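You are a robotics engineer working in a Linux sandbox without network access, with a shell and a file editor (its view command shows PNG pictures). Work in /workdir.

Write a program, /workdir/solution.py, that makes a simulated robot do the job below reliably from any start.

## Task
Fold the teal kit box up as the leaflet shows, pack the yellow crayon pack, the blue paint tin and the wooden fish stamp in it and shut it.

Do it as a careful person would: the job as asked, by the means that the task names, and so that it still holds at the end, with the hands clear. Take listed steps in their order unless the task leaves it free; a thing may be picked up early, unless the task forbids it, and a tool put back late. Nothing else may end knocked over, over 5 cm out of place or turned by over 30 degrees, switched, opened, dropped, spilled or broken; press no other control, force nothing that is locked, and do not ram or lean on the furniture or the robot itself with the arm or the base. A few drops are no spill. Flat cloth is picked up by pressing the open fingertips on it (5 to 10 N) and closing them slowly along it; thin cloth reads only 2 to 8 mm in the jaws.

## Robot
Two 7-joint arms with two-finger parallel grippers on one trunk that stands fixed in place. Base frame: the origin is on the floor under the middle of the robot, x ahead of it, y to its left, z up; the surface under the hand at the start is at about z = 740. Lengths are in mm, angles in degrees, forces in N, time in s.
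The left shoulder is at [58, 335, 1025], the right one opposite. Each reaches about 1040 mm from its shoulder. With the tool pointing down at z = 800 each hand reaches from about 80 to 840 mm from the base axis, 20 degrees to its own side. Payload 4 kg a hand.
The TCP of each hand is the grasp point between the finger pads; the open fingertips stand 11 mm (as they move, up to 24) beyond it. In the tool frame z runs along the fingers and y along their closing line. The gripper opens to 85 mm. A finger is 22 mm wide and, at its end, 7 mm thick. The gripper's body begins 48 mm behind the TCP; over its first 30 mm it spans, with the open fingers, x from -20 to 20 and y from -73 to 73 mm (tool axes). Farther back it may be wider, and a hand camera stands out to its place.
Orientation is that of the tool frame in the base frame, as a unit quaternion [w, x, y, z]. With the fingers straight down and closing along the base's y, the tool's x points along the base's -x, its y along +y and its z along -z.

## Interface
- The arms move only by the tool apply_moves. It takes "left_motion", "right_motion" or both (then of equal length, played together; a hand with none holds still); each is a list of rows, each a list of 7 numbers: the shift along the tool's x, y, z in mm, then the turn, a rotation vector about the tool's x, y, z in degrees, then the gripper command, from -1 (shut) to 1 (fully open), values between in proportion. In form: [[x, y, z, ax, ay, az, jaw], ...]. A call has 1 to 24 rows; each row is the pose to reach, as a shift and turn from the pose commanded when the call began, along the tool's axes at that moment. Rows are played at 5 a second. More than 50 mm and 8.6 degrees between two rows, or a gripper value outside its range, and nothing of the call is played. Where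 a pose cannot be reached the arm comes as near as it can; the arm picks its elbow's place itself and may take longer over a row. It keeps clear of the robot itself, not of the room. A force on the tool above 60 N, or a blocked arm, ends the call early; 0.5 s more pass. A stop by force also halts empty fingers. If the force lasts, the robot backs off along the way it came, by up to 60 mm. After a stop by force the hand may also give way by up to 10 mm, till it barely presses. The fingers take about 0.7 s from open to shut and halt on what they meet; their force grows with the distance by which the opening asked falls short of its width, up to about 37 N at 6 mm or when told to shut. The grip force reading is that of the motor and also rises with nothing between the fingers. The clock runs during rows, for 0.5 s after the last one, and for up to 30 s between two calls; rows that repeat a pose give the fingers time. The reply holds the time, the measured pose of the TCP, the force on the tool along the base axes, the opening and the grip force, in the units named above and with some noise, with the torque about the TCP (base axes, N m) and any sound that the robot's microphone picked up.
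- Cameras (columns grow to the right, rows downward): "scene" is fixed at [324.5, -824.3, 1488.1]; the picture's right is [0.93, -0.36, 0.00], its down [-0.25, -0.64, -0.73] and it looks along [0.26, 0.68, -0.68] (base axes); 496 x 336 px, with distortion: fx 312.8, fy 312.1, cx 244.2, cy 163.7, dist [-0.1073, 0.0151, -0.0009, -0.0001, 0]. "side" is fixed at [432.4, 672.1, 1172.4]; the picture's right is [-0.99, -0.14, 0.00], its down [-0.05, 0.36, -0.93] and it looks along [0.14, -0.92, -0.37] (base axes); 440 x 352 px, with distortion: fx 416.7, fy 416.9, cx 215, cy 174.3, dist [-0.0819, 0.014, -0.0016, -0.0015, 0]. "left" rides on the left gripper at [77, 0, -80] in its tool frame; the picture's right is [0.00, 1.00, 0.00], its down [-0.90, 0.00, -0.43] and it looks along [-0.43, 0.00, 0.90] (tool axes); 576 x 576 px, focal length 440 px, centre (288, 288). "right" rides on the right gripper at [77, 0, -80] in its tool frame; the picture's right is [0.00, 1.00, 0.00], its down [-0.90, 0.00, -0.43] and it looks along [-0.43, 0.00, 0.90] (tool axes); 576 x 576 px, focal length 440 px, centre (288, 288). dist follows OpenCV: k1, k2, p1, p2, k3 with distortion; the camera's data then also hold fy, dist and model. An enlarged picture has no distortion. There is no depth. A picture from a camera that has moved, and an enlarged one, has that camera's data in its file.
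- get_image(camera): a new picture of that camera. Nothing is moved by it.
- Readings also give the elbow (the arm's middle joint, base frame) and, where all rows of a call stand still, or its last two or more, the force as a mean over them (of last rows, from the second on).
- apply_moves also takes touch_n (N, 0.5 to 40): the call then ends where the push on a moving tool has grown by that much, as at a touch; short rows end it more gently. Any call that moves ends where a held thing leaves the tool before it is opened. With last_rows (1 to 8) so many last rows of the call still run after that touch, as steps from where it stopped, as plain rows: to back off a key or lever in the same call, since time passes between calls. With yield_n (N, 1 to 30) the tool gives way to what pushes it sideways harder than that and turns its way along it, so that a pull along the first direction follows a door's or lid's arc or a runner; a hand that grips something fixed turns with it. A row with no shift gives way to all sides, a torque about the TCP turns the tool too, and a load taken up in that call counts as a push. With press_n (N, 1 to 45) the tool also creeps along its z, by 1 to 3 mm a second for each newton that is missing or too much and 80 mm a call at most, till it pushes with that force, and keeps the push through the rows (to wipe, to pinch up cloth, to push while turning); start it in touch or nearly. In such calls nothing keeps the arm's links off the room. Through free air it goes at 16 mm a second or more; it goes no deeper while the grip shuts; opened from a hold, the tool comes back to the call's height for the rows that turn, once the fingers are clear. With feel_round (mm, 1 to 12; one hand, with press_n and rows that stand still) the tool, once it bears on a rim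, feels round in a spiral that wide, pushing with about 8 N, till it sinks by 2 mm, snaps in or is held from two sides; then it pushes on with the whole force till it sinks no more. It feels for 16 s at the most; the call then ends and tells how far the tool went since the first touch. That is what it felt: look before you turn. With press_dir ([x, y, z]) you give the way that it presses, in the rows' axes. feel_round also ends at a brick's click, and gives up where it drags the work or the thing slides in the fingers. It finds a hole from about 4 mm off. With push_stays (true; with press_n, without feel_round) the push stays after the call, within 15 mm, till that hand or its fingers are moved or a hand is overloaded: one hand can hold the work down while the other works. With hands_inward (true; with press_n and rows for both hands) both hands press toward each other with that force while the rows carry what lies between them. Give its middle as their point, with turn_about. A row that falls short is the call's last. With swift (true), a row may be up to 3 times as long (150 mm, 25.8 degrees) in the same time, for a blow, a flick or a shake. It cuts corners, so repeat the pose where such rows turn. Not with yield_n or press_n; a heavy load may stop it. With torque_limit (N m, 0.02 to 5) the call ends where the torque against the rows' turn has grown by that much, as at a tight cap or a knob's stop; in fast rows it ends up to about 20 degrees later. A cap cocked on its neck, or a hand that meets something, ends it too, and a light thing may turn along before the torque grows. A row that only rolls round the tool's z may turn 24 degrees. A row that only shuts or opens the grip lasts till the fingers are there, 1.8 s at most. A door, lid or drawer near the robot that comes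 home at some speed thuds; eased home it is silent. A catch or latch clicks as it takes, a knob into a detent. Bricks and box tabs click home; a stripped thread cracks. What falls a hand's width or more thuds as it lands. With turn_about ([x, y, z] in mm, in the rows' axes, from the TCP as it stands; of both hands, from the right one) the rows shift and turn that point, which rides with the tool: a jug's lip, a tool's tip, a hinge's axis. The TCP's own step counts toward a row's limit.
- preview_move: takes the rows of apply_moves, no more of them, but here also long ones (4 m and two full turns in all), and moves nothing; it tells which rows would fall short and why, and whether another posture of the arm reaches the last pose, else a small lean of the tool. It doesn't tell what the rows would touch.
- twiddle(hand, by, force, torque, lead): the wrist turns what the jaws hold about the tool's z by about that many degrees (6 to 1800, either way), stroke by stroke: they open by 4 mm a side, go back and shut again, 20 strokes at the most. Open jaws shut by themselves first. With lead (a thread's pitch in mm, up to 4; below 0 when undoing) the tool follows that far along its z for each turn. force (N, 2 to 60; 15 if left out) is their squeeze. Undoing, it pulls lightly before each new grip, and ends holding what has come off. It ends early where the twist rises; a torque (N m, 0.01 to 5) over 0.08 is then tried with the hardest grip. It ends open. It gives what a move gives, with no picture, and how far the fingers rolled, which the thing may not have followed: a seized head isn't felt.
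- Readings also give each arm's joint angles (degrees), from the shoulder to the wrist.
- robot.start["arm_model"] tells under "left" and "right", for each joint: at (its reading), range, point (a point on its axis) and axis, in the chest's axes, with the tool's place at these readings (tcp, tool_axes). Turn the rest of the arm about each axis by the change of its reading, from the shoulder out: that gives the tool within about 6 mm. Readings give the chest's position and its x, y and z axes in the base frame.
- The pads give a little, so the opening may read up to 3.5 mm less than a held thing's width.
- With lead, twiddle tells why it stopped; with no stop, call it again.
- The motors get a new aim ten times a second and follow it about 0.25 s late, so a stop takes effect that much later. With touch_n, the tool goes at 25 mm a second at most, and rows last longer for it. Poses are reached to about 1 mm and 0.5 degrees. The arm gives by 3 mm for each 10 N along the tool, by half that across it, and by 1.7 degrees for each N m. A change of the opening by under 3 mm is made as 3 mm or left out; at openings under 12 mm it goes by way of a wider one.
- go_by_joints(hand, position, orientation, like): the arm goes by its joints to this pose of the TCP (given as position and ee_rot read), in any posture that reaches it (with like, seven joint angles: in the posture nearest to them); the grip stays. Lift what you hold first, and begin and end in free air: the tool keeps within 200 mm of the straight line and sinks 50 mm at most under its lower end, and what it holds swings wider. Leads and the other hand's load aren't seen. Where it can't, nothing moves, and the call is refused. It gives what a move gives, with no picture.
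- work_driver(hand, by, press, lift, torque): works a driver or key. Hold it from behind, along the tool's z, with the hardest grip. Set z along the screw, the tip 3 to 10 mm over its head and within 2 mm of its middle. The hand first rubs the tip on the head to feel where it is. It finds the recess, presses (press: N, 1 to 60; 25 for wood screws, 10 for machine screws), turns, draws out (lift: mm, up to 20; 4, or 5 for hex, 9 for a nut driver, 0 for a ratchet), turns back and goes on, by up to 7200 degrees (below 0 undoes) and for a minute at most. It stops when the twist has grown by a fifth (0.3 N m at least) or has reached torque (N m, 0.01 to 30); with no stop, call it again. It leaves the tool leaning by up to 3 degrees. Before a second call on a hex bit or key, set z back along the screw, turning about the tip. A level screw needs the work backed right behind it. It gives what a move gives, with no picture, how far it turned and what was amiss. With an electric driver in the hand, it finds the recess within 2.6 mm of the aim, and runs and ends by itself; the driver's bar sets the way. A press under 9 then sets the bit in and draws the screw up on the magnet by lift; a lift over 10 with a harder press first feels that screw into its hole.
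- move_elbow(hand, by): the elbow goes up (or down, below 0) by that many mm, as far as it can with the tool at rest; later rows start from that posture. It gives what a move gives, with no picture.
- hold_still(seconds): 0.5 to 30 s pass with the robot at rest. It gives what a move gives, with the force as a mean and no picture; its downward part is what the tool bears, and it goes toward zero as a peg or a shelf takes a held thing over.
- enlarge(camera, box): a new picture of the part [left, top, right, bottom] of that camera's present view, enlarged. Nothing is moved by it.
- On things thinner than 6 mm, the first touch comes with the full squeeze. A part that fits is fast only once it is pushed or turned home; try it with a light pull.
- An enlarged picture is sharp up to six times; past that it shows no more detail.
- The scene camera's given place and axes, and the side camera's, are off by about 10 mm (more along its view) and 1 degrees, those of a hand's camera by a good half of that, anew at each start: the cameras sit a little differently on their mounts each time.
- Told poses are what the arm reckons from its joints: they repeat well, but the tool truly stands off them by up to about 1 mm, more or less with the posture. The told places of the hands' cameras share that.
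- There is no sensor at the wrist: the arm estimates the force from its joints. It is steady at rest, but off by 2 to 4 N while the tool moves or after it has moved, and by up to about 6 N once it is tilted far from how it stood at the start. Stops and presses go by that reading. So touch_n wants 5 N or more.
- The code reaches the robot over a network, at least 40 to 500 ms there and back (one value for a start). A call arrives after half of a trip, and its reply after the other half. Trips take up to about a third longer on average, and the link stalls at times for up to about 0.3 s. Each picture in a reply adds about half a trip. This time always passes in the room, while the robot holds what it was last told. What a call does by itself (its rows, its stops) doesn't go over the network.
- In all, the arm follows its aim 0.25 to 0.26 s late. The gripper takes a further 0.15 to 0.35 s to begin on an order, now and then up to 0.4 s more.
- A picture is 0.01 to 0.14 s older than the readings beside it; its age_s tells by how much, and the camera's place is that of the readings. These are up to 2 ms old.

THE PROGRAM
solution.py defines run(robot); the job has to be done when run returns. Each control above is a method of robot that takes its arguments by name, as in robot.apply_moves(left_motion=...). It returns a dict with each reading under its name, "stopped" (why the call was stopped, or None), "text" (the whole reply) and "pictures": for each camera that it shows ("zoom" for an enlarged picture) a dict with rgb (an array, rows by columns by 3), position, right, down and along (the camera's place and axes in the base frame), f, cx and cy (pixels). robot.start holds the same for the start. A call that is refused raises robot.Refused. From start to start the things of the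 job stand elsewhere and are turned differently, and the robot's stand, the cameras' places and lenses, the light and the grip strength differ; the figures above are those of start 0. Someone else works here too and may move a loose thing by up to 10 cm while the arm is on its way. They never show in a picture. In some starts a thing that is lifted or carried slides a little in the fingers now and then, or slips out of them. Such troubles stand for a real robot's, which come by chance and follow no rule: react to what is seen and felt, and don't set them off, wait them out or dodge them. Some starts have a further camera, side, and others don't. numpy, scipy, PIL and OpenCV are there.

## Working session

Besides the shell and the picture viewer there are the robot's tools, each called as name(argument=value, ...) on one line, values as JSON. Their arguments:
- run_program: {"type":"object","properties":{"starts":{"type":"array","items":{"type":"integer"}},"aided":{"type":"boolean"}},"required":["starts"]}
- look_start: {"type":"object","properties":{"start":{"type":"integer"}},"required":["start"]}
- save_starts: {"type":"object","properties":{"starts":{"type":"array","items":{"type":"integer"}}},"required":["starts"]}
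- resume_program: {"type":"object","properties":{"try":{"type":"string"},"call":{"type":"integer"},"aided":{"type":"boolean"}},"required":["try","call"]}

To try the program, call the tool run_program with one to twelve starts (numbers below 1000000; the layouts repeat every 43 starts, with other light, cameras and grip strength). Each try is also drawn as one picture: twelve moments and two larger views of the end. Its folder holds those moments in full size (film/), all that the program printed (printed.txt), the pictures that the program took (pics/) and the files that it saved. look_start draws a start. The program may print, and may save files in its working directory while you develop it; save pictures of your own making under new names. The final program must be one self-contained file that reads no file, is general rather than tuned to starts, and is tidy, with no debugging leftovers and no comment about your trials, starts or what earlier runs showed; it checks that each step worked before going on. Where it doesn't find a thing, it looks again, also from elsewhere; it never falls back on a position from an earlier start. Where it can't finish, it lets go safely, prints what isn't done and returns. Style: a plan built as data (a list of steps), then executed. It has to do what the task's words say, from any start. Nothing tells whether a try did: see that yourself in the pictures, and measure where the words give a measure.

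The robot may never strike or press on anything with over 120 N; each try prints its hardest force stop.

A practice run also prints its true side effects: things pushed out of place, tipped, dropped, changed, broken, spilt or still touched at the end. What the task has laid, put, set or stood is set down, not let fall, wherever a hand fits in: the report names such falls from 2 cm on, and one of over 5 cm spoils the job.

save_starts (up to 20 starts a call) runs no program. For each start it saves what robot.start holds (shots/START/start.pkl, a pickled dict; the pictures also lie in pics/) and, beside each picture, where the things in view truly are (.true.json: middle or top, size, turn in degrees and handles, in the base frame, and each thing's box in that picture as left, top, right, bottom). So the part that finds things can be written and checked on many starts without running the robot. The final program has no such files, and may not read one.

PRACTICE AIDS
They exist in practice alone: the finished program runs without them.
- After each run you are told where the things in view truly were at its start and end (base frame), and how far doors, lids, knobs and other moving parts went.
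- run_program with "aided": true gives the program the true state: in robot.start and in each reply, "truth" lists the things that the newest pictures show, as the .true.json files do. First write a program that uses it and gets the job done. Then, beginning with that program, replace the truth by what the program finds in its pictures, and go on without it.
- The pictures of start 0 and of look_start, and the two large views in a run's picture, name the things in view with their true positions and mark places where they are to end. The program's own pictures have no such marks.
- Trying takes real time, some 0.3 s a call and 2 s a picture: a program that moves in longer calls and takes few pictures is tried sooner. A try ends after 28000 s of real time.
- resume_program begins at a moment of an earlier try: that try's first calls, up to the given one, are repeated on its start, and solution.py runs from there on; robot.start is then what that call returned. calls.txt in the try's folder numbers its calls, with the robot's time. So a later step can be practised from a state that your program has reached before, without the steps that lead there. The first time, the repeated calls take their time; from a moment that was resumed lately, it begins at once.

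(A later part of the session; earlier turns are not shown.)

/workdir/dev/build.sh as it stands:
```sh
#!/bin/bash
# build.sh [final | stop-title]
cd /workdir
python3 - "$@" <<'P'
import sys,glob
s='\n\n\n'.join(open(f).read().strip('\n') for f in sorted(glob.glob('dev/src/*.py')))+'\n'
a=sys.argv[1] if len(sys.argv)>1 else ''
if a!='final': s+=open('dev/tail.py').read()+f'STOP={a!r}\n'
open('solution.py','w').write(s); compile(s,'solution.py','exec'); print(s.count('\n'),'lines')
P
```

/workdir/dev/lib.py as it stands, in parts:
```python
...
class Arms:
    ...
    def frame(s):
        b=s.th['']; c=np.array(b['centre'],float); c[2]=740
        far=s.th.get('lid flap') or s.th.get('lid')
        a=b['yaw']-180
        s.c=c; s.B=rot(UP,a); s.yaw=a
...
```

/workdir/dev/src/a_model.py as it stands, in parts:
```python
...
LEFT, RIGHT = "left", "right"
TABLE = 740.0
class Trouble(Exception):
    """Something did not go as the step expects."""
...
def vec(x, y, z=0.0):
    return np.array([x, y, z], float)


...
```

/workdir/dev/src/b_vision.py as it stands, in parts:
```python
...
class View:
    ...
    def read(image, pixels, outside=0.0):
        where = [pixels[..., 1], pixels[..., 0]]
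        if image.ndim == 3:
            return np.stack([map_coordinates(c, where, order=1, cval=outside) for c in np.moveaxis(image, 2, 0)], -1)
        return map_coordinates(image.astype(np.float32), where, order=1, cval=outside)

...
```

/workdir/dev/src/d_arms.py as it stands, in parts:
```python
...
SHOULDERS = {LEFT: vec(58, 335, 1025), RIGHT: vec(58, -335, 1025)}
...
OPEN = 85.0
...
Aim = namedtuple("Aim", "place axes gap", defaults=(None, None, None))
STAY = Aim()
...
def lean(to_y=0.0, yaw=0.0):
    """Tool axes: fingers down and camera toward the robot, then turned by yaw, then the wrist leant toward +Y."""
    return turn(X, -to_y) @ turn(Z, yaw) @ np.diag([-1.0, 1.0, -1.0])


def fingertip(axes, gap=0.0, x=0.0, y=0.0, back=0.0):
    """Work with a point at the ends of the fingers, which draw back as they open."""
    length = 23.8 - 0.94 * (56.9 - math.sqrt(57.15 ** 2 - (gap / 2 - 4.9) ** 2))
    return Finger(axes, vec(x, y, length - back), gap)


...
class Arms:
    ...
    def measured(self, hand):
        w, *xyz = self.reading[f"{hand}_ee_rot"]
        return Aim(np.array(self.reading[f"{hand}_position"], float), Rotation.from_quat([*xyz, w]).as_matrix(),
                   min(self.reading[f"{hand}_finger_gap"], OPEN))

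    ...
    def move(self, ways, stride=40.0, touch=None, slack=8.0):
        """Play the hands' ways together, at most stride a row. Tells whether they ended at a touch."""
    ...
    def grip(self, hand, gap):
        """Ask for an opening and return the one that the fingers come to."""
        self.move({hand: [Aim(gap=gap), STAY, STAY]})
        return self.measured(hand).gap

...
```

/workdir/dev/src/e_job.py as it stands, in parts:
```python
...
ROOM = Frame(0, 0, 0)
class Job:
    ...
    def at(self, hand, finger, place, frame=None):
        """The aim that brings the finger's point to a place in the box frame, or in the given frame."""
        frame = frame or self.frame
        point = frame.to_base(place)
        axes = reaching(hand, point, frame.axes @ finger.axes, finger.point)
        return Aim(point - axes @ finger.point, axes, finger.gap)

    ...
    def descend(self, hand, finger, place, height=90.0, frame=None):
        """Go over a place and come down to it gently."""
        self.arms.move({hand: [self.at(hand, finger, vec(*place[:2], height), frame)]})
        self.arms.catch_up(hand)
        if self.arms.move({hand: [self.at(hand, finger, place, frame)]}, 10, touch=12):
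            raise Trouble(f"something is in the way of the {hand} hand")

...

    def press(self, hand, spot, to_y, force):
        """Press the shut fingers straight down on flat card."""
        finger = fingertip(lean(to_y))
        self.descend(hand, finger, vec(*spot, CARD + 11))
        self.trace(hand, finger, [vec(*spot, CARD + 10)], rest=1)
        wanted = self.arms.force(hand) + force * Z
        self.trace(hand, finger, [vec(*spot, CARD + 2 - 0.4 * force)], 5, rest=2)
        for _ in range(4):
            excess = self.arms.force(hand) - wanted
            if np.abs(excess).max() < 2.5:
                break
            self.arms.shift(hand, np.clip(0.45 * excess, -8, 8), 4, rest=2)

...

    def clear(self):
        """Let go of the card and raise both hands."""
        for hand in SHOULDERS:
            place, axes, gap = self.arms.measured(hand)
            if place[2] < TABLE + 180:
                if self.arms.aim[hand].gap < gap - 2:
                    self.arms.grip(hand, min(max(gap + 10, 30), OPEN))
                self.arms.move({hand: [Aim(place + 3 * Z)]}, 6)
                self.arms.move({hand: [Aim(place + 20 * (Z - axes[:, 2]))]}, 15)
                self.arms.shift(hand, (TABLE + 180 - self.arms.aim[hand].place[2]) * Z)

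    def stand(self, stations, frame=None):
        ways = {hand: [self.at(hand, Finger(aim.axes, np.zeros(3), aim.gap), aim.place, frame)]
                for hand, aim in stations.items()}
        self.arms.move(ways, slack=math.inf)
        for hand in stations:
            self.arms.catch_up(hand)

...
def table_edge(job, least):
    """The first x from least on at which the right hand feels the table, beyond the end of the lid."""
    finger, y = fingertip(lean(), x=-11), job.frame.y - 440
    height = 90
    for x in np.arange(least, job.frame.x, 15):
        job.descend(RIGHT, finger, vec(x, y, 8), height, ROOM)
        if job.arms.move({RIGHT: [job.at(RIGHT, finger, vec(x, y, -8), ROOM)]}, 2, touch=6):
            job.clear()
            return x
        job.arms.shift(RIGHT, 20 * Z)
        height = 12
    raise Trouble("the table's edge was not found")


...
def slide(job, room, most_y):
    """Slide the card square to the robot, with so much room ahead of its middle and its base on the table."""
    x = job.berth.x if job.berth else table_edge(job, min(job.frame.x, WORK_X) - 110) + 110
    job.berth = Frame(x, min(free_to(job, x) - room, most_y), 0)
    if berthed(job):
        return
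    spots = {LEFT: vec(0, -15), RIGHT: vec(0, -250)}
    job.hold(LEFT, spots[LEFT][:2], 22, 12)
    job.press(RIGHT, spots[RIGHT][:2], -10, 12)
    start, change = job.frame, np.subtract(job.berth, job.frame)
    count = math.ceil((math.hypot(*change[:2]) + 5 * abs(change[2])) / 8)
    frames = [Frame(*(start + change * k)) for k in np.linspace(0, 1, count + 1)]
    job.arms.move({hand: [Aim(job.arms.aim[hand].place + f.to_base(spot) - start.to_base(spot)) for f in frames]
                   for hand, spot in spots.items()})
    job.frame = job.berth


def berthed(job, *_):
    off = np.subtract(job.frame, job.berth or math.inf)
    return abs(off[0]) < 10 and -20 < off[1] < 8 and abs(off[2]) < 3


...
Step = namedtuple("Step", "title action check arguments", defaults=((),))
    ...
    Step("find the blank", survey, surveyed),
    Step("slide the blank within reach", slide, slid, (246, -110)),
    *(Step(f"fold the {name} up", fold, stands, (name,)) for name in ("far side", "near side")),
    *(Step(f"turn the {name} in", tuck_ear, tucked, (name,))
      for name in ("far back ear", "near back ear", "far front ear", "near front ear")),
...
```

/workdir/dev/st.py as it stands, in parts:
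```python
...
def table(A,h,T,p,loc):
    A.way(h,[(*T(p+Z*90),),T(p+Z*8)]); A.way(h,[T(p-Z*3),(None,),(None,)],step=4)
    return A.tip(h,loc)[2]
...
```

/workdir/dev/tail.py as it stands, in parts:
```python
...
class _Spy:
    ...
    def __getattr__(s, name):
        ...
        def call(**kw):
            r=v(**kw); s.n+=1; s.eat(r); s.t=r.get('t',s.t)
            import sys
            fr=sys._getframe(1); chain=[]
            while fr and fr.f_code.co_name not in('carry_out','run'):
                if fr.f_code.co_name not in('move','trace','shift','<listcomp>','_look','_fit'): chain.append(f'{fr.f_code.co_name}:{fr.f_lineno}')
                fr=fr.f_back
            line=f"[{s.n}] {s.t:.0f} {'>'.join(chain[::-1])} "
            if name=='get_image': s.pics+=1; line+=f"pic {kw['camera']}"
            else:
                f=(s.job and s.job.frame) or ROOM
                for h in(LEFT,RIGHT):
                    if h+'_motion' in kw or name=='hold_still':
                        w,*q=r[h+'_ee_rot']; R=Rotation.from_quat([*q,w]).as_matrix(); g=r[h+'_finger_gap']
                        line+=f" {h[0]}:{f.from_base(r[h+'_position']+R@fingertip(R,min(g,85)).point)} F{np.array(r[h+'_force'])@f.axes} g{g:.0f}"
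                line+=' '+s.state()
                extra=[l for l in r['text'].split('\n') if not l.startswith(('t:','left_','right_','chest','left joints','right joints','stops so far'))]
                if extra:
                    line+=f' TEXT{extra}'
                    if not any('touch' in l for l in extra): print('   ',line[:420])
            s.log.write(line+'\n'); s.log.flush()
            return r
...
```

run_program(starts=[0], aided=true)

```text
start 0: the program ran to its end; ended at 282 s after 145 calls; force stops 0; side effects: none; picture: runs/042_start0/film.png
truly, at the start (base frame, mm): teal kit box middle [666.0, -200.0, 741.0], turned 168.0 degrees; yellow crayon pack middle [717.0, 111.0, 757.0], turned -96.0 degrees; teal kit box inside top [666.0, -202.0, 743.0], turned 168.0 degrees; blue paint tin middle [632.0, 120.0, 757.0], turned -96.0 degrees; wooden fish stamp middle [550.0, 129.0, 758.0], turned -96.0 degrees; teal kit box right back ear middle [525.0, -296.0, 741.0], turned to 0.0 degrees (shut 90.0, open 0.0); teal kit box right side middle [551.0, -176.0, 741.0], turned to 0.0 degrees (shut 90.0, open 0.0); teal kit box right lid wing middle [510.0, -417.0, 741.0], turned to 0.0 degrees (shut 90.0, open 0.0); teal kit box back wall middle [641.0, -321.0, 741.0], turned to -0.0 degrees (shut 90.0, open 0.0); goods board middle [632.0, 120.0, 744.0], turned -96.0 degrees; teal kit box right front ear middle [576.0, -56.0, 741.0], turned to -0.0 degrees (shut 90.0, open 0.0); teal kit box lid middle [616.0, -436.0, 741.0], turned to 0.0 degrees (shut 90.0, open 0.0); teal kit box front wall middle [692.0, -80.0, 741.0], turned to -0.0 degrees (shut 90.0, open 0.0); teal kit box left back ear middle [756.0, -345.0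, 741.0], turned to 0.0 degrees (shut 90.0, open 0.0); teal kit box wall top middle [698.0, -51.0, 741.0], turned to -0.0 degrees (shut 90.0, open 0.0); teal kit box left side middle [782.0, -225.0, 741.0], turned to 0.0 degrees (shut 90.0, open 0.0)
truly, at the end (base frame, mm): teal kit box middle [600.0, -197.0, 742.0], turned 172.0 degrees; yellow crayon pack middle [717.0, 111.0, 757.0], turned -96.0 degrees; teal kit box inside top [599.0, -198.0, 743.0], turned 172.0 degrees; blue paint tin middle [632.0, 120.0, 757.0], turned -96.0 degrees; wooden fish stamp middle [550.0, 129.0, 758.0], turned -96.0 degrees; goods board middle [632.0, 120.0, 744.0], turned -96.0 degrees; teal kit box right front ear middle [500.0, -58.0, 742.0], turned to 0.1 degrees (shut 90.0, open 0.0); teal kit box front wall middle [617.0, -74.0, 742.0], turned to 0.0 degrees (shut 90.0, open 0.0); teal kit box right side middle [483.0, -180.0, 742.0], turned to 0.0 degrees (shut 90.0, open 0.0); teal kit box inner wall middle [625.0, -16.0, 742.0], turned to -0.0 degrees (shut 90.0, open 0.0); teal kit box wall top middle [621.0, -45.0, 742.0], turned to 0.0 degrees (shut 90.0, open 0.0); teal kit box left side middle [717.0, -213.0, 742.0], turned to 0.0 degrees (shut 90.0, open 0.0); teal kit box back wall middle [582.0, -319.0, 742.0], turned to -0.0 degrees (shut 90.0, open 0.0); teal kit box left front ear middle [734.0, -92.0, 742.0], turned to 0.1 degrees (shut 90.0, open 0.0); teal kit box right back ear middle [465.0, -301.0, 742.0], turned to 0.0 degrees (shut 90.0, open 0.0); teal kit box left back ear middle [699.0, -335.0, 742.0], turned to 0.0 degrees (shut 90.0, open 0.0)
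truly, parts that move: teal kit box right back ear turns from 90 (shut) to 0 (open) degrees: 0 at the start, 0 to 0.1 on the way, 0 at the end; teal kit box right side turns from 90 (shut) to 0 (open) degrees: 0 at the start, 0 to 0 on the way, 0 at the end; teal kit box right lid wing turns from 90 (shut) to 0 (open) degrees: 0 at the start, 0 to 0.1 on the way, 0.1 at the end; teal kit box back wall turns from 90 (shut) to 0 (open) degrees: -0 at the start, -0 to -0 on the way, -0 at the end; teal kit box right front ear turns from 90 (shut) to 0 (open) degrees: -0 at the start, -0 to 0.1 on the way, 0.1 at the end; teal kit box lid turns from 90 (shut) to 0 (open) degrees: 0 at the start, 0 to 0 on the way, 0 at the end; teal kit box front wall turns from 90 (shut) to 0 (open) degrees: -0 at the start, -0 to 0.1 on the way, 0 at the end; teal kit box left back ear turns from 90 (shut) to 0 (open) degrees: 0 at the start, 0 to 0 on the way, 0 at the end
[9] t=11 find the blank x1 ok | share 0.96 [ 667.5 -200.8  -11.8] err[ 1.6 -0.5] 0.2 est:  |  box[-1.6  0.5] -0.2
    [32] 55 counted:1124>slide:658>table_edge:638  r:[-129.1 -475.7   -0.3] F[-1.5 -1.2  2.9] g0  box[-1.6  0.5] -0.2 TEXT["stopped in row 7 (right hand): the force on the tool changed by as much as was asked; the commanded pose now lies on the row's line, as far along as the tool got"]
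[145] t=280 slide the blank within reach x4 FAILED | share 0.96 [ 600.9 -197.    -8. ] err[0.9 0.1] 0.0 est:  |  box[-0.9 -0.1] -0.0
```

```bash
cd /workdir; cut -c1-260 runs/042_start0/moves.txt | head -100
```

```text
== find the blank #1
[1] 0 counted:1124>survey:615>view:581 pic scene
[2] 0 counted:1124>survey:615>view:581 pic left
[3] 0 counted:1124>survey:615>view:581 pic right
[4] 6 counted:1124>survey:619>stand:576  l:[-59.2  98.7 189.8] F[-2.2  1.4  1. ] g85 r:[ -60.4 -295.7  210.1] F[-0.3  0.9  0.7] g85  box[ -1.8 -10.6] 0.0
[5] 6 counted:1124>survey:620>view:581 pic right
[6] 6 counted:1124>survey:620>view:581 pic left
[7] 11 counted:1124>survey:619>stand:576  l:[-60.  296.5 209.7] F[-1.7  1.4  2. ] g85 r:[  0.5  52.4 250.9] F[ 0.6 -0.5  2.3] g85  box[ -1.8 -10.6] 0.0
[8] 11 counted:1124>survey:620>view:581 pic right
[9] 11 counted:1124>survey:620>view:581 pic left
   fit 4 share 0.96 [ 667.5 -200.8  -11.8] err[ 1.6 -0.5] 0.2  mounts [array([-3. ,  0.3,  1.4,  0.5, -0.2, -0.7]), array([-1.8, -4.5,  1.6, -0.9,  0. , -0.1])]
== slide the blank within reach #1
[10] 18 counted:1124>slide:658>table_edge:637>descend:529  r:[-200.2 -492.9   90.2] F[ 1.3 -1.5  0. ] g0  box[-1.6  0.5] -0.2
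[11] 22 counted:1124>slide:658>table_edge:637>descend:531  r:[-202.2 -491.2    7.9] F[ 1.3 -0.4  0.7] g0  box[-1.6  0.5] -0.2
[12] 25 counted:1124>slide:658>table_edge:638  r:[-202.3 -491.5   -8.1] F[1.7 1.1 2.6] g0  box[-1.6  0.5] -0.2
[13] 26 counted:1124>slide:658>table_edge:641  r:[-202.3 -491.4   12.2] F[-0.6 -0.4  2.3] g0  box[-1.6  0.5] -0.2
[14] 27 counted:1124>slide:658>table_edge:637>descend:529  r:[-187.7 -488.6   11.9] F[0.9 0.1 3.1] g0  box[-1.6  0.5] -0.2
[15] 28 counted:1124>slide:658>table_edge:637>descend:531  r:[-187.3 -488.2    8.1] F[ 0.5 -1.1  2.5] g0  box[-1.6  0.5] -0.2
[16] 31 counted:1124>slide:658>table_edge:638  r:[-187.1 -488.    -8.3] F[ 0.7 -0.6  0.6] g0  box[-1.6  0.5] -0.2
[17] 32 counted:1124>slide:658>table_edge:641  r:[-187.3 -488.4   11.8] F[0.5 0.  1.8] g0  box[-1.6  0.5] -0.2
[18] 33 counted:1124>slide:658>table_edge:637>descend:529  r:[-172.6 -485.8   12.2] F[ 0.1 -1.5  1.6] g0  box[-1.6  0.5] -0.2
[19] 34 counted:1124>slide:658>table_edge:637>descend:531  r:[-173.4 -485.2    7.9] F[ 0.2 -1.   2. ] g0  box[-1.6  0.5] -0.2
[20] 37 counted:1124>slide:658>table_edge:638  r:[-173.  -484.6   -8.6] F[ 0.5 -0.8  2.7] g0  box[-1.6  0.5] -0.2
[21] 38 counted:1124>slide:658>table_edge:641  r:[-173.  -484.8   12.2] F[-1.3 -0.7  0.8] g0  box[-1.6  0.5] -0.2
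[22] 39 counted:1124>slide:658>table_edge:637>descend:529  r:[-158.8 -482.6   12. ] F[-0.7 -1.4  1.6] g0  box[-1.6  0.5] -0.2
[23] 41 counted:1124>slide:658>table_edge:637>descend:531  r:[-157.7 -481.6    7.9] F[-0.5 -0.1  0.8] g0  box[-1.6  0.5] -0.2
[24] 43 counted:1124>slide:658>table_edge:638  r:[-157.9 -482.    -8.6] F[ 0.8 -0.8  2.2] g0  box[-1.6  0.5] -0.2
[25] 44 counted:1124>slide:658>table_edge:641  r:[-158.3 -482.    11.5] F[ 0.6 -0.7  1.5] g0  box[-1.6  0.5] -0.2
[26] 46 counted:1124>slide:658>table_edge:637>descend:529  r:[-143.5 -478.3   11.7] F[ 1.9 -2.2  2. ] g0  box[-1.6  0.5] -0.2
[27] 47 counted:1124>slide:658>table_edge:637>descend:531  r:[-143.7 -479.7    7.8] F[ 1.4 -0.4  1.7] g0  box[-1.6  0.5] -0.2
[28] 49 counted:1124>slide:658>table_edge:638  r:[-143.9 -480.    -8.2] F[ 2.6 -0.5  1.3] g0  box[-1.6  0.5] -0.2
[29] 50 counted:1124>slide:658>table_edge:641  r:[-143.9 -479.8   12.8] F[-0.6  0.6  1.2] g0  box[-1.6  0.5] -0.2
[30] 52 counted:1124>slide:658>table_edge:637>descend:529  r:[-128.8 -477.2   12.4] F[-1.1 -1.9  0.7] g0  box[-1.6  0.5] -0.2
[31] 53 counted:1124>slide:658>table_edge:637>descend:531  r:[-129.5 -475.7    8.1] F[ 0.  -1.   1.3] g0  box[-1.6  0.5] -0.2
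[32] 55 counted:1124>slide:658>table_edge:638  r:[-129.1 -475.7   -0.3] F[-1.5 -1.2  2.9] g0  box[-1.6  0.5] -0.2 TEXT["stopped in row 7 (right hand): the force on the tool changed by as much as was asked; the commanded pose now lies on the row's line, as far 
[33] 56 counted:1124>slide:658>table_edge:639>clear:569  r:[-129.2 -475.5    2.3] F[0.5 0.1 0.1] g0  box[-1.6  0.5] -0.2
[34] 58 counted:1124>slide:658>table_edge:639>clear:570  r:[-128.8 -475.7   40.2] F[ 1.4  0.7 -0.7] g0  box[-1.6  0.5] -0.2
[35] 59 counted:1124>slide:658>table_edge:639>clear:571  r:[-128.9 -476.2  155.9] F[ 0.7 -0.1  1.7] g0  box[-1.6  0.5] -0.2
[36] 62 counted:1124>slide:659>free_to:648>stand:576  l:[-219.4  256.8  210.2] F[-0.8  0.4  1.9] g85  box[-1.6  0.5] -0.2
[37] 62 counted:1124>slide:659>free_to:649>view:581 pic left
[38] 64 counted:1124>slide:663>hold:556>stand:576  r:[ -59.7 -295.   210.4] F[-0.1  0.8  1.7] g85  box[-1.6  0.5] -0.2
[39] 68 counted:1124>slide:663>hold:557>press:543>descend:529  l:[ -0.1 -16.   90.2] F[-0.8  0.6  3.7] g0  box[-1.6  0.5] -0.2
[40] 72 counted:1124>slide:663>hold:557>press:543>descend:531  l:[ -0.1 -15.6  13. ] F[-1.7  1.1  1.4] g0  box[-1.6  0.5] -0.2
[41] 73 counted:1124>slide:663>hold:557>press:544  l:[  0.1 -15.4  12.6] F[-2.2  0.7  1.2] g0  box[-1.6  0.5] -0.2
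[42] 75 counted:1124>slide:663>hold:557>press:546  l:[  0.3 -15.5   5.4] F[-2.8  1.9  6.5] g0  box[-1.6  0.5] -0.2
[43] 76 counted:1124>slide:663>hold:557>press:551  l:[  0.3 -15.5   5.2] F[-2.5  1.   9.2] g0  box[-1.6  0.5] -0.2
[44] 78 counted:1124>slide:663>hold:557>press:551  l:[  0.3 -15.5   5.1] F[-3.6  1.8 11.4] g0  box[-1.6  0.5] -0.2
[45] 78 counted:1124>slide:663>hold:558>view:581 pic right
   fit 1 share 0.96 [ 667.5 -200.8  -11.7] err[ 1.6 -0.5] 0.3 
[46] 81 counted:1124>slide:664>press:543>descend:529  r:[  -0.7 -250.2   90.1] F[ 0.9 -0.3 -1. ] g0  box[-0.4 -0.3] -0.2
[47] 85 counted:1124>slide:664>press:543>descend:531  r:[  -0.3 -249.7   13.8] F[1.1 0.7 0.9] g0  box[-0.4 -0.3] -0.2
[48] 87 counted:1124>slide:664>press:544  r:[   0.6 -250.1   12.5] F[ 1.  -0.1  1.5] g0  box[-0.4 -0.3] -0.2
[49] 89 counted:1124>slide:664>press:546  r:[   0.1 -250.     3. ] F[-1.8 -1.1  6.9] g0  box[-0.4 -0.3] -0.2
[50] 90 counted:1124>slide:664>press:551  r:[   0.2 -250.     2.8] F[-0.7 -1.4 11. ] g0  box[-0.4 -0.3] -0.2
[51] 92 counted:1124>slide:664>press:551  r:[   0.2 -250.     2.7] F[-0.9 -0.3 12.6] g0  box[-0.4 -0.3] -0.2
[52] 97 counted:1124>slide:668  l:[-92.1 -27.5   5.3] F[ 3.1  3.5 11.8] g0 r:[ -47.2 -260.7    2.6] F[ 6.3 -2.2 12.1] g0  box[-51.   -7.7] 1.8
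[53] 99 slid:679>look:587>clear:569  l:[  5.8 -13.2   7.6] F[-1.8  1.1  0.6] g0  box[50.  -3.2] -10.0
[54] 100 slid:679>look:587>clear:570  l:[ 3.4 -6.2 43.7] F[-1.8  0.5  1.7] g0  box[50.  -3.2] -10.0
[55] 103 slid:679>look:587>clear:571  l:[  4.   -6.  157.7] F[-2.  -0.8  1.2] g0  box[50.  -3.2] -10.0
[56] 104 slid:679>look:587>clear:569  r:[   2.6 -251.4    5.1] F[-0.5 -0.9  2. ] g0  box[50.  -3.2] -10.0
[57] 106 slid:679>look:587>clear:570  r:[   1.9 -254.7   42.5] F[-0.4 -0.2  0.3] g0  box[50.  -3.2] -10.0
[58] 107 slid:679>look:587>clear:571  r:[   1.6 -255.   156.5] F[-1.  -0.6  1.8] g0  box[50.  -3.2] -10.0
[59] 111 slid:679>look:589>stand:576  l:[-59.6 295.6 209.5] F[-2.   2.1  1.2] g85 r:[ -0.1  53.  248.4] F[-1.9 -0.4  1.1] g85  box[50.  -3.2] -10.0
[60] 111 slid:679>look:590>view:581 pic right
[61] 111 slid:679>look:590>view:581 pic left
   fit 2 share 0.94 [ 616.3 -198.8   -9.5] err[ 1.4 -0.5] 0.5 
[62] 115 slid:679>look:589>stand:576  l:[-61.  296.2 210.6] F[-2.4  0.6  1.1] g85 r:[  0.2  53.1 249.6] F[-0.  -1.5  1.9] g85  box[-1.4  0.5] -0.5
[63] 115 slid:679>look:590>view:581 pic right
[64] 115 slid:679>look:590>view:581 pic left
   fit 2 share 0.96 [ 615.9 -198.5   -9.5] err[ 0.9 -0.4] 0.5 
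== slide the blank within reach #2
[65] 119 counted:1124>slide:659>free_to:648>stand:576  l:[-157.   272.5  210.3] F[-1.5  0.5  1.7] g85  box[-0.9  0.4] -0.5
[66] 119 counted:1124>slide:659>free_to:649>view:581 pic left
[67] 123 counted:1124>slide:663>hold:556>stand:576  r:[ -61.7 -295.5  208.2] F[ 1.5 -1.2  1.5] g85  box[-0.9  0.4] -0.5
[68] 127 counted:1124>slide:663>hold:557>press:543>descend:529  l:[ -0.1 -13.4  90.4] F[-1.8  1.5  0.2] g0  box[-0.9  0.4] -0.5
[69] 132 counted:1124>slide:663>hold:557>press:543>descend:531  l:[ -0.6 -16.2  14. ] F[-1.3 -0.3  0.4] g0  box[-0.9  0.4] -0.5
[70] 133 counted:1124>slide:663>hold:557>press:544  l:[ -0.4 -16.1  12.9] F[-1.4 -0.4  0.5] g0  box[-0.9  0.4] -0.5
[71] 135 counted:1124>slide:663>hold:557>press:546  l:[ -0.5 -16.3   3.8] F[-0.5  1.6  4.5] g0  box[-0.9  0.4] -0.5
[72] 136 counted:1124>slide:663>hold:557>press:551  l:[ -0.6 -16.4   3.4] F[-3.2  2.5  8.8] g0  box[-0.9  0.4] -0.5
[73] 138 counted:1124>slide:663>hold:557>press:551  l:[ -0.5 -16.3   3.3] F[-1.7  0.9  9.5] g0  box[-0.9  0.4] -0.5
[74] 140 counted:1124>slide:663>hold:557>press:551  l:[ -0.5 -16.6   3. ] F[-2.3  0.5 11.5] g0  box[-0.9  0.4] -0.5
[75] 140 counted:1124>slide:663>hold:558>view:581 pic right
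   fit 1 share 0.91 [ 615.7 -198.3   -9.4] err[ 0.7 -0.2] 0.6 
[76] 143 counted:1124>slide:664>press:543>descend:529  r:[   0.7 -250.5   90.2] F[-0.2  0.6  1.9] g0  box[-0.9  0.4] -0.5
[77] 147 counted:1124>slide:664>press:543>descend:531  r:[   0.3 -250.9   14.1] F[ 2.4 -1.1  0.5] g0  box[-0.9  0.4] -0.5
[78] 148 counted:1124>slide:664>press:544  r:[  -0.1 -250.8   13.4] F[ 2.6 -1.2  1.3] g0  box[-0.9  0.4] -0.5
[79] 150 counted:1124>slide:664>press:546  r:[   0.2 -250.7    3. ] F[-0.2 -0.6  5.7] g0  box[-0.9  0.4] -0.5
[80] 152 counted:1124>slide:664>press:551  r:[   0.2 -250.7    2.7] F[-0.7 -0.8 11.4] g0  box[-0.9  0.4] -0.5
[81] 153 counted:1124>slide:664>press:551  r:[   0.2 -250.8    2.7] F[ 2.3 -1.1 12.5] g0  box[-0.9  0.4] -0.5
[82] 157 counted:1124>slide:668  l:[-42.1 -15.7   3.4] F[ 4.6  2.1 11.6] g0 r:[  -7.7 -251.7    2.6] F[ 4.  -1.9 12.5] g0  box[-15.1   0.1] 1.5
[83] 159 slid:679>look:587>clear:569  l:[  5.5 -12.7   5.5] F[-0.4  0.4  0.7] g0  box[36.  -1.5] -8.0
[84] 160 slid:679>look:587>clear:570  l:[ 6.8 -5.4 41.4] F[0.1 1.  0. ] g0  box[36.  -1.5] -8.0
[85] 162 slid:679>look:587>clear:571  l:[  5.8  -5.5 157.8] F[-0.9 -0.5 -0.6] g0  box[36.  -1.5] -8.0
[86] 163 slid:679>look:587>clear:569  r:[   2.1 -251.     5.5] F[-0.4  1.   2.3] g0  box[36.  -1.5] -8.0
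[87] 165 slid:679>look:587>clear:570  r:[   1.1 -254.9   42.9] F[ 0.4 -1.3  0.3] g0  box[36.  -1.5] -8.0
[88] 166 slid:679>look:587>clear:571  r:[   0.4 -254.7  157.1] F[-0.1 -0.2  0.4] g0  box[36.  -1.5] -8.0
[89] 170 slid:679>look:589>stand:576  l:[-60.4 294.8 210.6] F[-2.   1.   0.2] g85 r:[  0.9  52.9 248.3] F[-0.7 -1.1  1.1] g85  box[36.  -1.5] -8.0
[90] 170 slid:679>look:590>view:581 pic right
[91] 170 slid:679>look:590>view:581 pic left
   fit 2 share 0.96 [ 602.4 -196.8   -8.1] err[ 1.5 -0.5] -0.1 
```

```bash
cd /workdir; grep -h "grip" runs/03*/printed.txt | cut -c1-60; python3 - <<'E'
p='dev/src/e_job.py'; s=open(p).read()
a=s.index("    def clear(self):"); b=s.index("    def stand(self")
s=s[:a]+'''    def clear(self):
        """Take the weight off the card, let go of it and raise both hands."""
        ways = {}
        for hand in SHOULDERS:
            place, axes, gap = self.arms.measured(hand)
            if place[2] < TABLE + 170:
                back = place + 20 * (Z - axes[:, 2])
                ways[hand] = [Aim(place + Z), Aim(place + 3 * Z), Aim(gap=np.clip(gap + 10, 26, OPEN)), STAY, STAY,
                              Aim(back), Aim(vec(*back[:2], TABLE + 190))]
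        if ways:
            self.arms.move(ways, 25, slack=math.inf)

'''+s[b:]
a=s.index("    height = 90\n"); b=s.index('    raise Trouble("the table\'s edge')
s=s[:a]+'''    job.descend(RIGHT, finger, vec(least, y, 8), frame=ROOM)
    for x in np.arange(least, job.frame.x, 15):
        if job.arms.move({RIGHT: [job.at(RIGHT, finger, vec(x, y, -8), ROOM)]}, 2, touch=7):
            job.clear()
            return x
        job.arms.move({RIGHT: [job.at(RIGHT, finger, vec(x + on, y, 8), ROOM) for on in (0, 15)]})
'''+s[b:]
a=s.index("    spots = {LEFT"); b=s.index("def berthed")
s=s[:a]+'''    finger, spot = fingertip(lean(yaw=-90), 36), vec(-93, -35, 28)
    job.descend(RIGHT, finger, spot, 100)
    job.arms.grip(RIGHT, 0)
    job.arms.move({RIGHT: [job.at(RIGHT, finger, spot, job.berth)._replace(gap=0), STAY]}, 8)
    job.frame = job.berth
    job.arms.grip(RIGHT, 30)


'''+s[b:]
s=s.replace('"""Slide the card square to the robot, with so much room ahead of its middle and its base on the table."""','"""Pull the box by its near side till it lies square to the robot, with so much room ahead of its middle."""')
s=s.replace('''    Step("slide the blank within reach", slide, slid, (246, -110)),
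    *(Step(f"fold the {name} up", fold, stands, (name,)) for name in ("far side", "near side")),
''','''    Step("fold the near side up", fold, stands, ("near side",)),
    Step("slide the blank within reach", slide, slid, (246, -110)),
    Step("fold the far side up", fold, stands, ("far side",)),
''')
s=s.replace("    def press(self, hand, spot, to_y, force):\n        \"\"\"Press the shut fingers straight down on flat card.\"\"\"","    def press(self, hand, spot, to_y, force):\n        \"\"\"Press the shut fingers straight down on flat card.\"\"\"")
open(p,'w').write(s)
p='dev/tail.py'; s=open(p).read()
s=s.replace("'<listcomp>',","'<listcomp>','counted',").replace("if not any('touch' in l for l in extra)","if not any('as was asked' in l for l in extra)")
open(p,'w').write(s)
E
dev/build.sh ""
```

```text
[7] grip 3.1 nW=88 fBE=70 nBE=70 FL=90 fW=89 box[-0. -1.  1.
[17] grip 2.9 fS=90 nS=90 nW=88 fBE=90 nBE=93 fW=89 FL=90 bo
[11] grip 3.1 fS=90 nS=90 nW=90 fBE=90 nBE=93 fW=89 FL=90 bo
1128 lines
```

run_program(starts=[0], aided=true)

```text
start 0: the program ran to its end; ended at 1237 s after 466 calls; force stops 0; side effects: none; picture: runs/043_start0/film.png
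truly, at the start (base frame, mm): teal kit box middle [666.0, -200.0, 741.0], turned 168.0 degrees; yellow crayon pack middle [717.0, 111.0, 757.0], turned -96.0 degrees; teal kit box inside top [666.0, -202.0, 743.0], turned 168.0 degrees; blue paint tin middle [632.0, 120.0, 757.0], turned -96.0 degrees; wooden fish stamp middle [550.0, 129.0, 758.0], turned -96.0 degrees; teal kit box right back ear middle [525.0, -296.0, 741.0], turned to 0.0 degrees (shut 90.0, open 0.0); teal kit box right side middle [551.0, -176.0, 741.0], turned to 0.0 degrees (shut 90.0, open 0.0); teal kit box right lid wing middle [510.0, -417.0, 741.0], turned to 0.0 degrees (shut 90.0, open 0.0); teal kit box back wall middle [641.0, -321.0, 741.0], turned to -0.0 degrees (shut 90.0, open 0.0); goods board middle [632.0, 120.0, 744.0], turned -96.0 degrees; teal kit box right front ear middle [576.0, -56.0, 741.0], turned to -0.0 degrees (shut 90.0, open 0.0); teal kit box lid middle [616.0, -436.0, 741.0], turned to 0.0 degrees (shut 90.0, open 0.0); teal kit box front wall middle [692.0, -80.0, 741.0], turned to -0.0 degrees (shut 90.0, open 0.0); teal kit box left back ear middle [756.0, -345.0, 741.0], turned to 0.0 degrees (shut 90.0, open 0.0); teal kit box wall top middle [698.0, -51.0, 741.0], turned to -0.0 degrees (shut 90.0, open 0.0); teal kit box left side middle [782.0, -225.0, 741.0], turned to 0.0 degrees (shut 90.0, open 0.0)
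truly, at the end (base frame, mm): teal kit box middle [567.0, -79.0, 741.0], turned 180.0 degrees; yellow crayon pack middle [717.0, 111.0, 757.0], turned -96.0 degrees; teal kit box inside top [567.0, -81.0, 743.0], turned 180.0 degrees; blue paint tin middle [632.0, 120.0, 757.0], turned -96.0 degrees; wooden fish stamp middle [550.0, 129.0, 758.0], turned -96.0 degrees; teal kit box wall top middle [568.0, 15.0, 795.0], turned to 81.5 degrees (shut 90.0, open 0.0); teal kit box inner wall middle [568.0, 11.0, 769.0], turned to 97.6 degrees (shut 90.0, open 0.0); teal kit box front wall middle [568.0, 18.0, 768.0], turned to 89.5 degrees (shut 90.0, open 0.0); teal kit box left front ear middle [630.0, 14.0, 768.0], turned to 89.6 degrees (shut 90.0, open 0.0); teal kit box right front ear middle [506.0, 15.0, 768.0], turned to 89.6 degrees (shut 90.0, open 0.0); teal kit box left side middle [659.0, -79.0, 768.0], turned to 89.1 degrees (shut 90.0, open 0.0); teal kit box right side middle [476.0, -79.0, 768.0], turned to 90.9 degrees (shut 90.0, open 0.0); goods board middle [632.0, 120.0, 744.0], turned -96.0 degrees; teal kit box left back ear middle [630.0, -171.0, 768.0], turned to 93.3 degrees (shut 90.0, open 0.0); teal kit box right back ear middle [505.0, -171.0, 768.0], turned to 92.7 degrees (shut 90.0, open 0.0); teal kit box back wall middle [567.0, -202.0, 741.0], turned to -0.0 degrees (shut 90.0, open 0.0)
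truly, parts that move: teal kit box right back ear turns from 90 (shut) to 0 (open) degrees: 0 at the start, -69 to 160.8 on the way, 92.7 at the end; teal kit box right side turns from 90 (shut) to 0 (open) degrees: 0 at the start, 0 to 158.1 on the way, 90.9 at the end; teal kit box right lid wing turns from 90 (shut) to 0 (open) degrees: 0 at the start, -0.2 to 144.6 on the way, 83.9 at the end; teal kit box back wall turns from 90 (shut) to 0 (open) degrees: -0 at the start, -0.1 to 0.3 on the way, -0 at the end; teal kit box right front ear turns from 90 (shut) to 0 (open) degrees: -0 at the start, -69.1 to 161.5 on the way, 89.6 at the end; teal kit box lid turns from 90 (shut) to 0 (open) degrees: 0 at the start, -0.2 to 0.1 on the way, 0 at the end; teal kit box front wall turns from 90 (shut) to 0 (open) degrees: -0 at the start, -0 to 90.5 on the way, 89.5 at the end; teal kit box left back ear turns from 90 (shut) to 0 (open) degrees: 0 at the start, -58.1 to 161.8 on the way, 93.3 at the end
-0.6  0.7] -0.1
[60] t=145 slide the blank within reach x1 ok | share 0.86 [ 564.2 -193.9    0.2] err[ 1.2 -0.9] 0.2 est: nS=91 | nBE=-37 nS=90 nFE=-37 box[-1.2  0.9] -0.2
[85] t=214 fold the far side up x1 ok | share 0.77 [ 564.5 -192.6   -0. ] err[ 0.5 -0.6] -0.0 est: nS=91 fS=89 | nBE=-37 nS=90 nFE=-37 fBE=-28 fS=89 fFE=-28 box[-0.5  0.6] 0.0
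[103] t=267 turn the far back ear in x1 ok | share 0.78 [ 565.3 -190.4   -0.1] err[ 1.3 -1.4] -0.1 est: nS=91 fS=81 | nBE=-37 nS=90 nFE=-37 fBE=94 fS=81 fFE=-28 box[-1.3  1.4] 0.1
[122] t=319 turn the near back ear in x1 ok | share 0.69 [ 566.4 -187.4   -0.2] err[ 1.4 -0.4] -0.2 est: nS=85 fS=81 | nBE=94 nS=85 nFE=-37 fBE=94 fS=81 fFE=-28 box[-1.4  0.4] 0.2
[139] t=368 turn the far front ear in x1 ok | share 0.75 [ 566.9 -190.8   -0.1] err[ 0.9 -0.8] -0.1 est: nS=86 fS=81 | nBE=93 nS=85 nFE=-37 fBE=94 fS=81 fFE=94 box[-0.9  0.8] 0.1
[156] t=416 turn the near front ear in x1 ok | share 0.82 [ 567.3 -193.7   -0.1] err[ 1.3 -0.7] -0.1 est: nS=86 fS=81 | nBE=93 nS=85 nFE=95 fBE=94 fS=81 fFE=94 box[-1.3  0.7] 0.1
[217] t=567 raise the front wall x3 ok | share 0.66 [ 568.  -204.9   -0.1] err[ 1.  -0.9] -0.1 est: nS=86 fS=81 h0=44 h1=15 | nBE=93 nS=85 nFE=94 h0=43 fBE=94 h1=15 fS=81 fFE=94 box[-1.   0.9] 0.1
roll the front wall in and lock its tabs: the box has moved
roll the front wall in and lock its tabs: the box has moved
    [266] 690 roll_front:815  l:[ 1.8 94.5 10.1] F[-1.   7.6  3.2] g14 h1=81 h2=99 box[ 2.2 -0.2] -1.0 TEXT['heard: click, click']
[273] t=704 roll the front wall in and lock its tabs x3 ok | share 0.86 [ 572.  -216.    -0.5] err[ 1. -1.] 0.5 est:  | nBE=93 nS=91 nFE=90 h0=90 fBE=94 h1=81 fS=89 h2=98 fFE=90 box[-1.  1.] -0.5
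[284] t=728 slide the lid within reach x1 ok | share 0.90 [ 564.7 -100.     0.1] err[ 1.7 -1. ] 0.1 est:  | nBE=93 nS=91 nFE=90 h0=90 fBE=94 h1=81 fS=89 h2=98 fFE=90 box[-1.7  1. ] -0.1
[336] t=871 fold the far wing up x2 ok | share 0.90 [565.6 -95.6  -0.7] err[ 1.6 -0.5] 0.3 est: fW=83 | nBE=93 nS=91 nFE=90 h0=90 fBE=94 h1=81 fS=89 h2=98 fFE=90 fW=81 box[-1.6  0.5] -0.3
[362] t=943 fold the near wing up x1 ok | share 0.87 [566.9 -91.2  -0.1] err[ 1.9 -1.2] -0.1 est: fW=82 nW=85 | nBE=93 nS=91 nW=84 nFE=90 h0=90 fBE=93 h1=81 fS=89 h2=98 fFE=90 fW=81 box[-1.9  1.2] 0.1
[466] t=1236 fold the flap up x4 FAILED | share 0.84 [569.2 -79.9   0. ] err[ 2.2 -0.9] 0.0 est: fW=83 nW=84 FL=-344 | nBE=93 nS=91 nW=84 nFE=90 h0=90 fBE=93 h1=82 fS=89 h2=98 FL=93 fFE=90 fW=81 box[-2.2  0.9] -0.0
```

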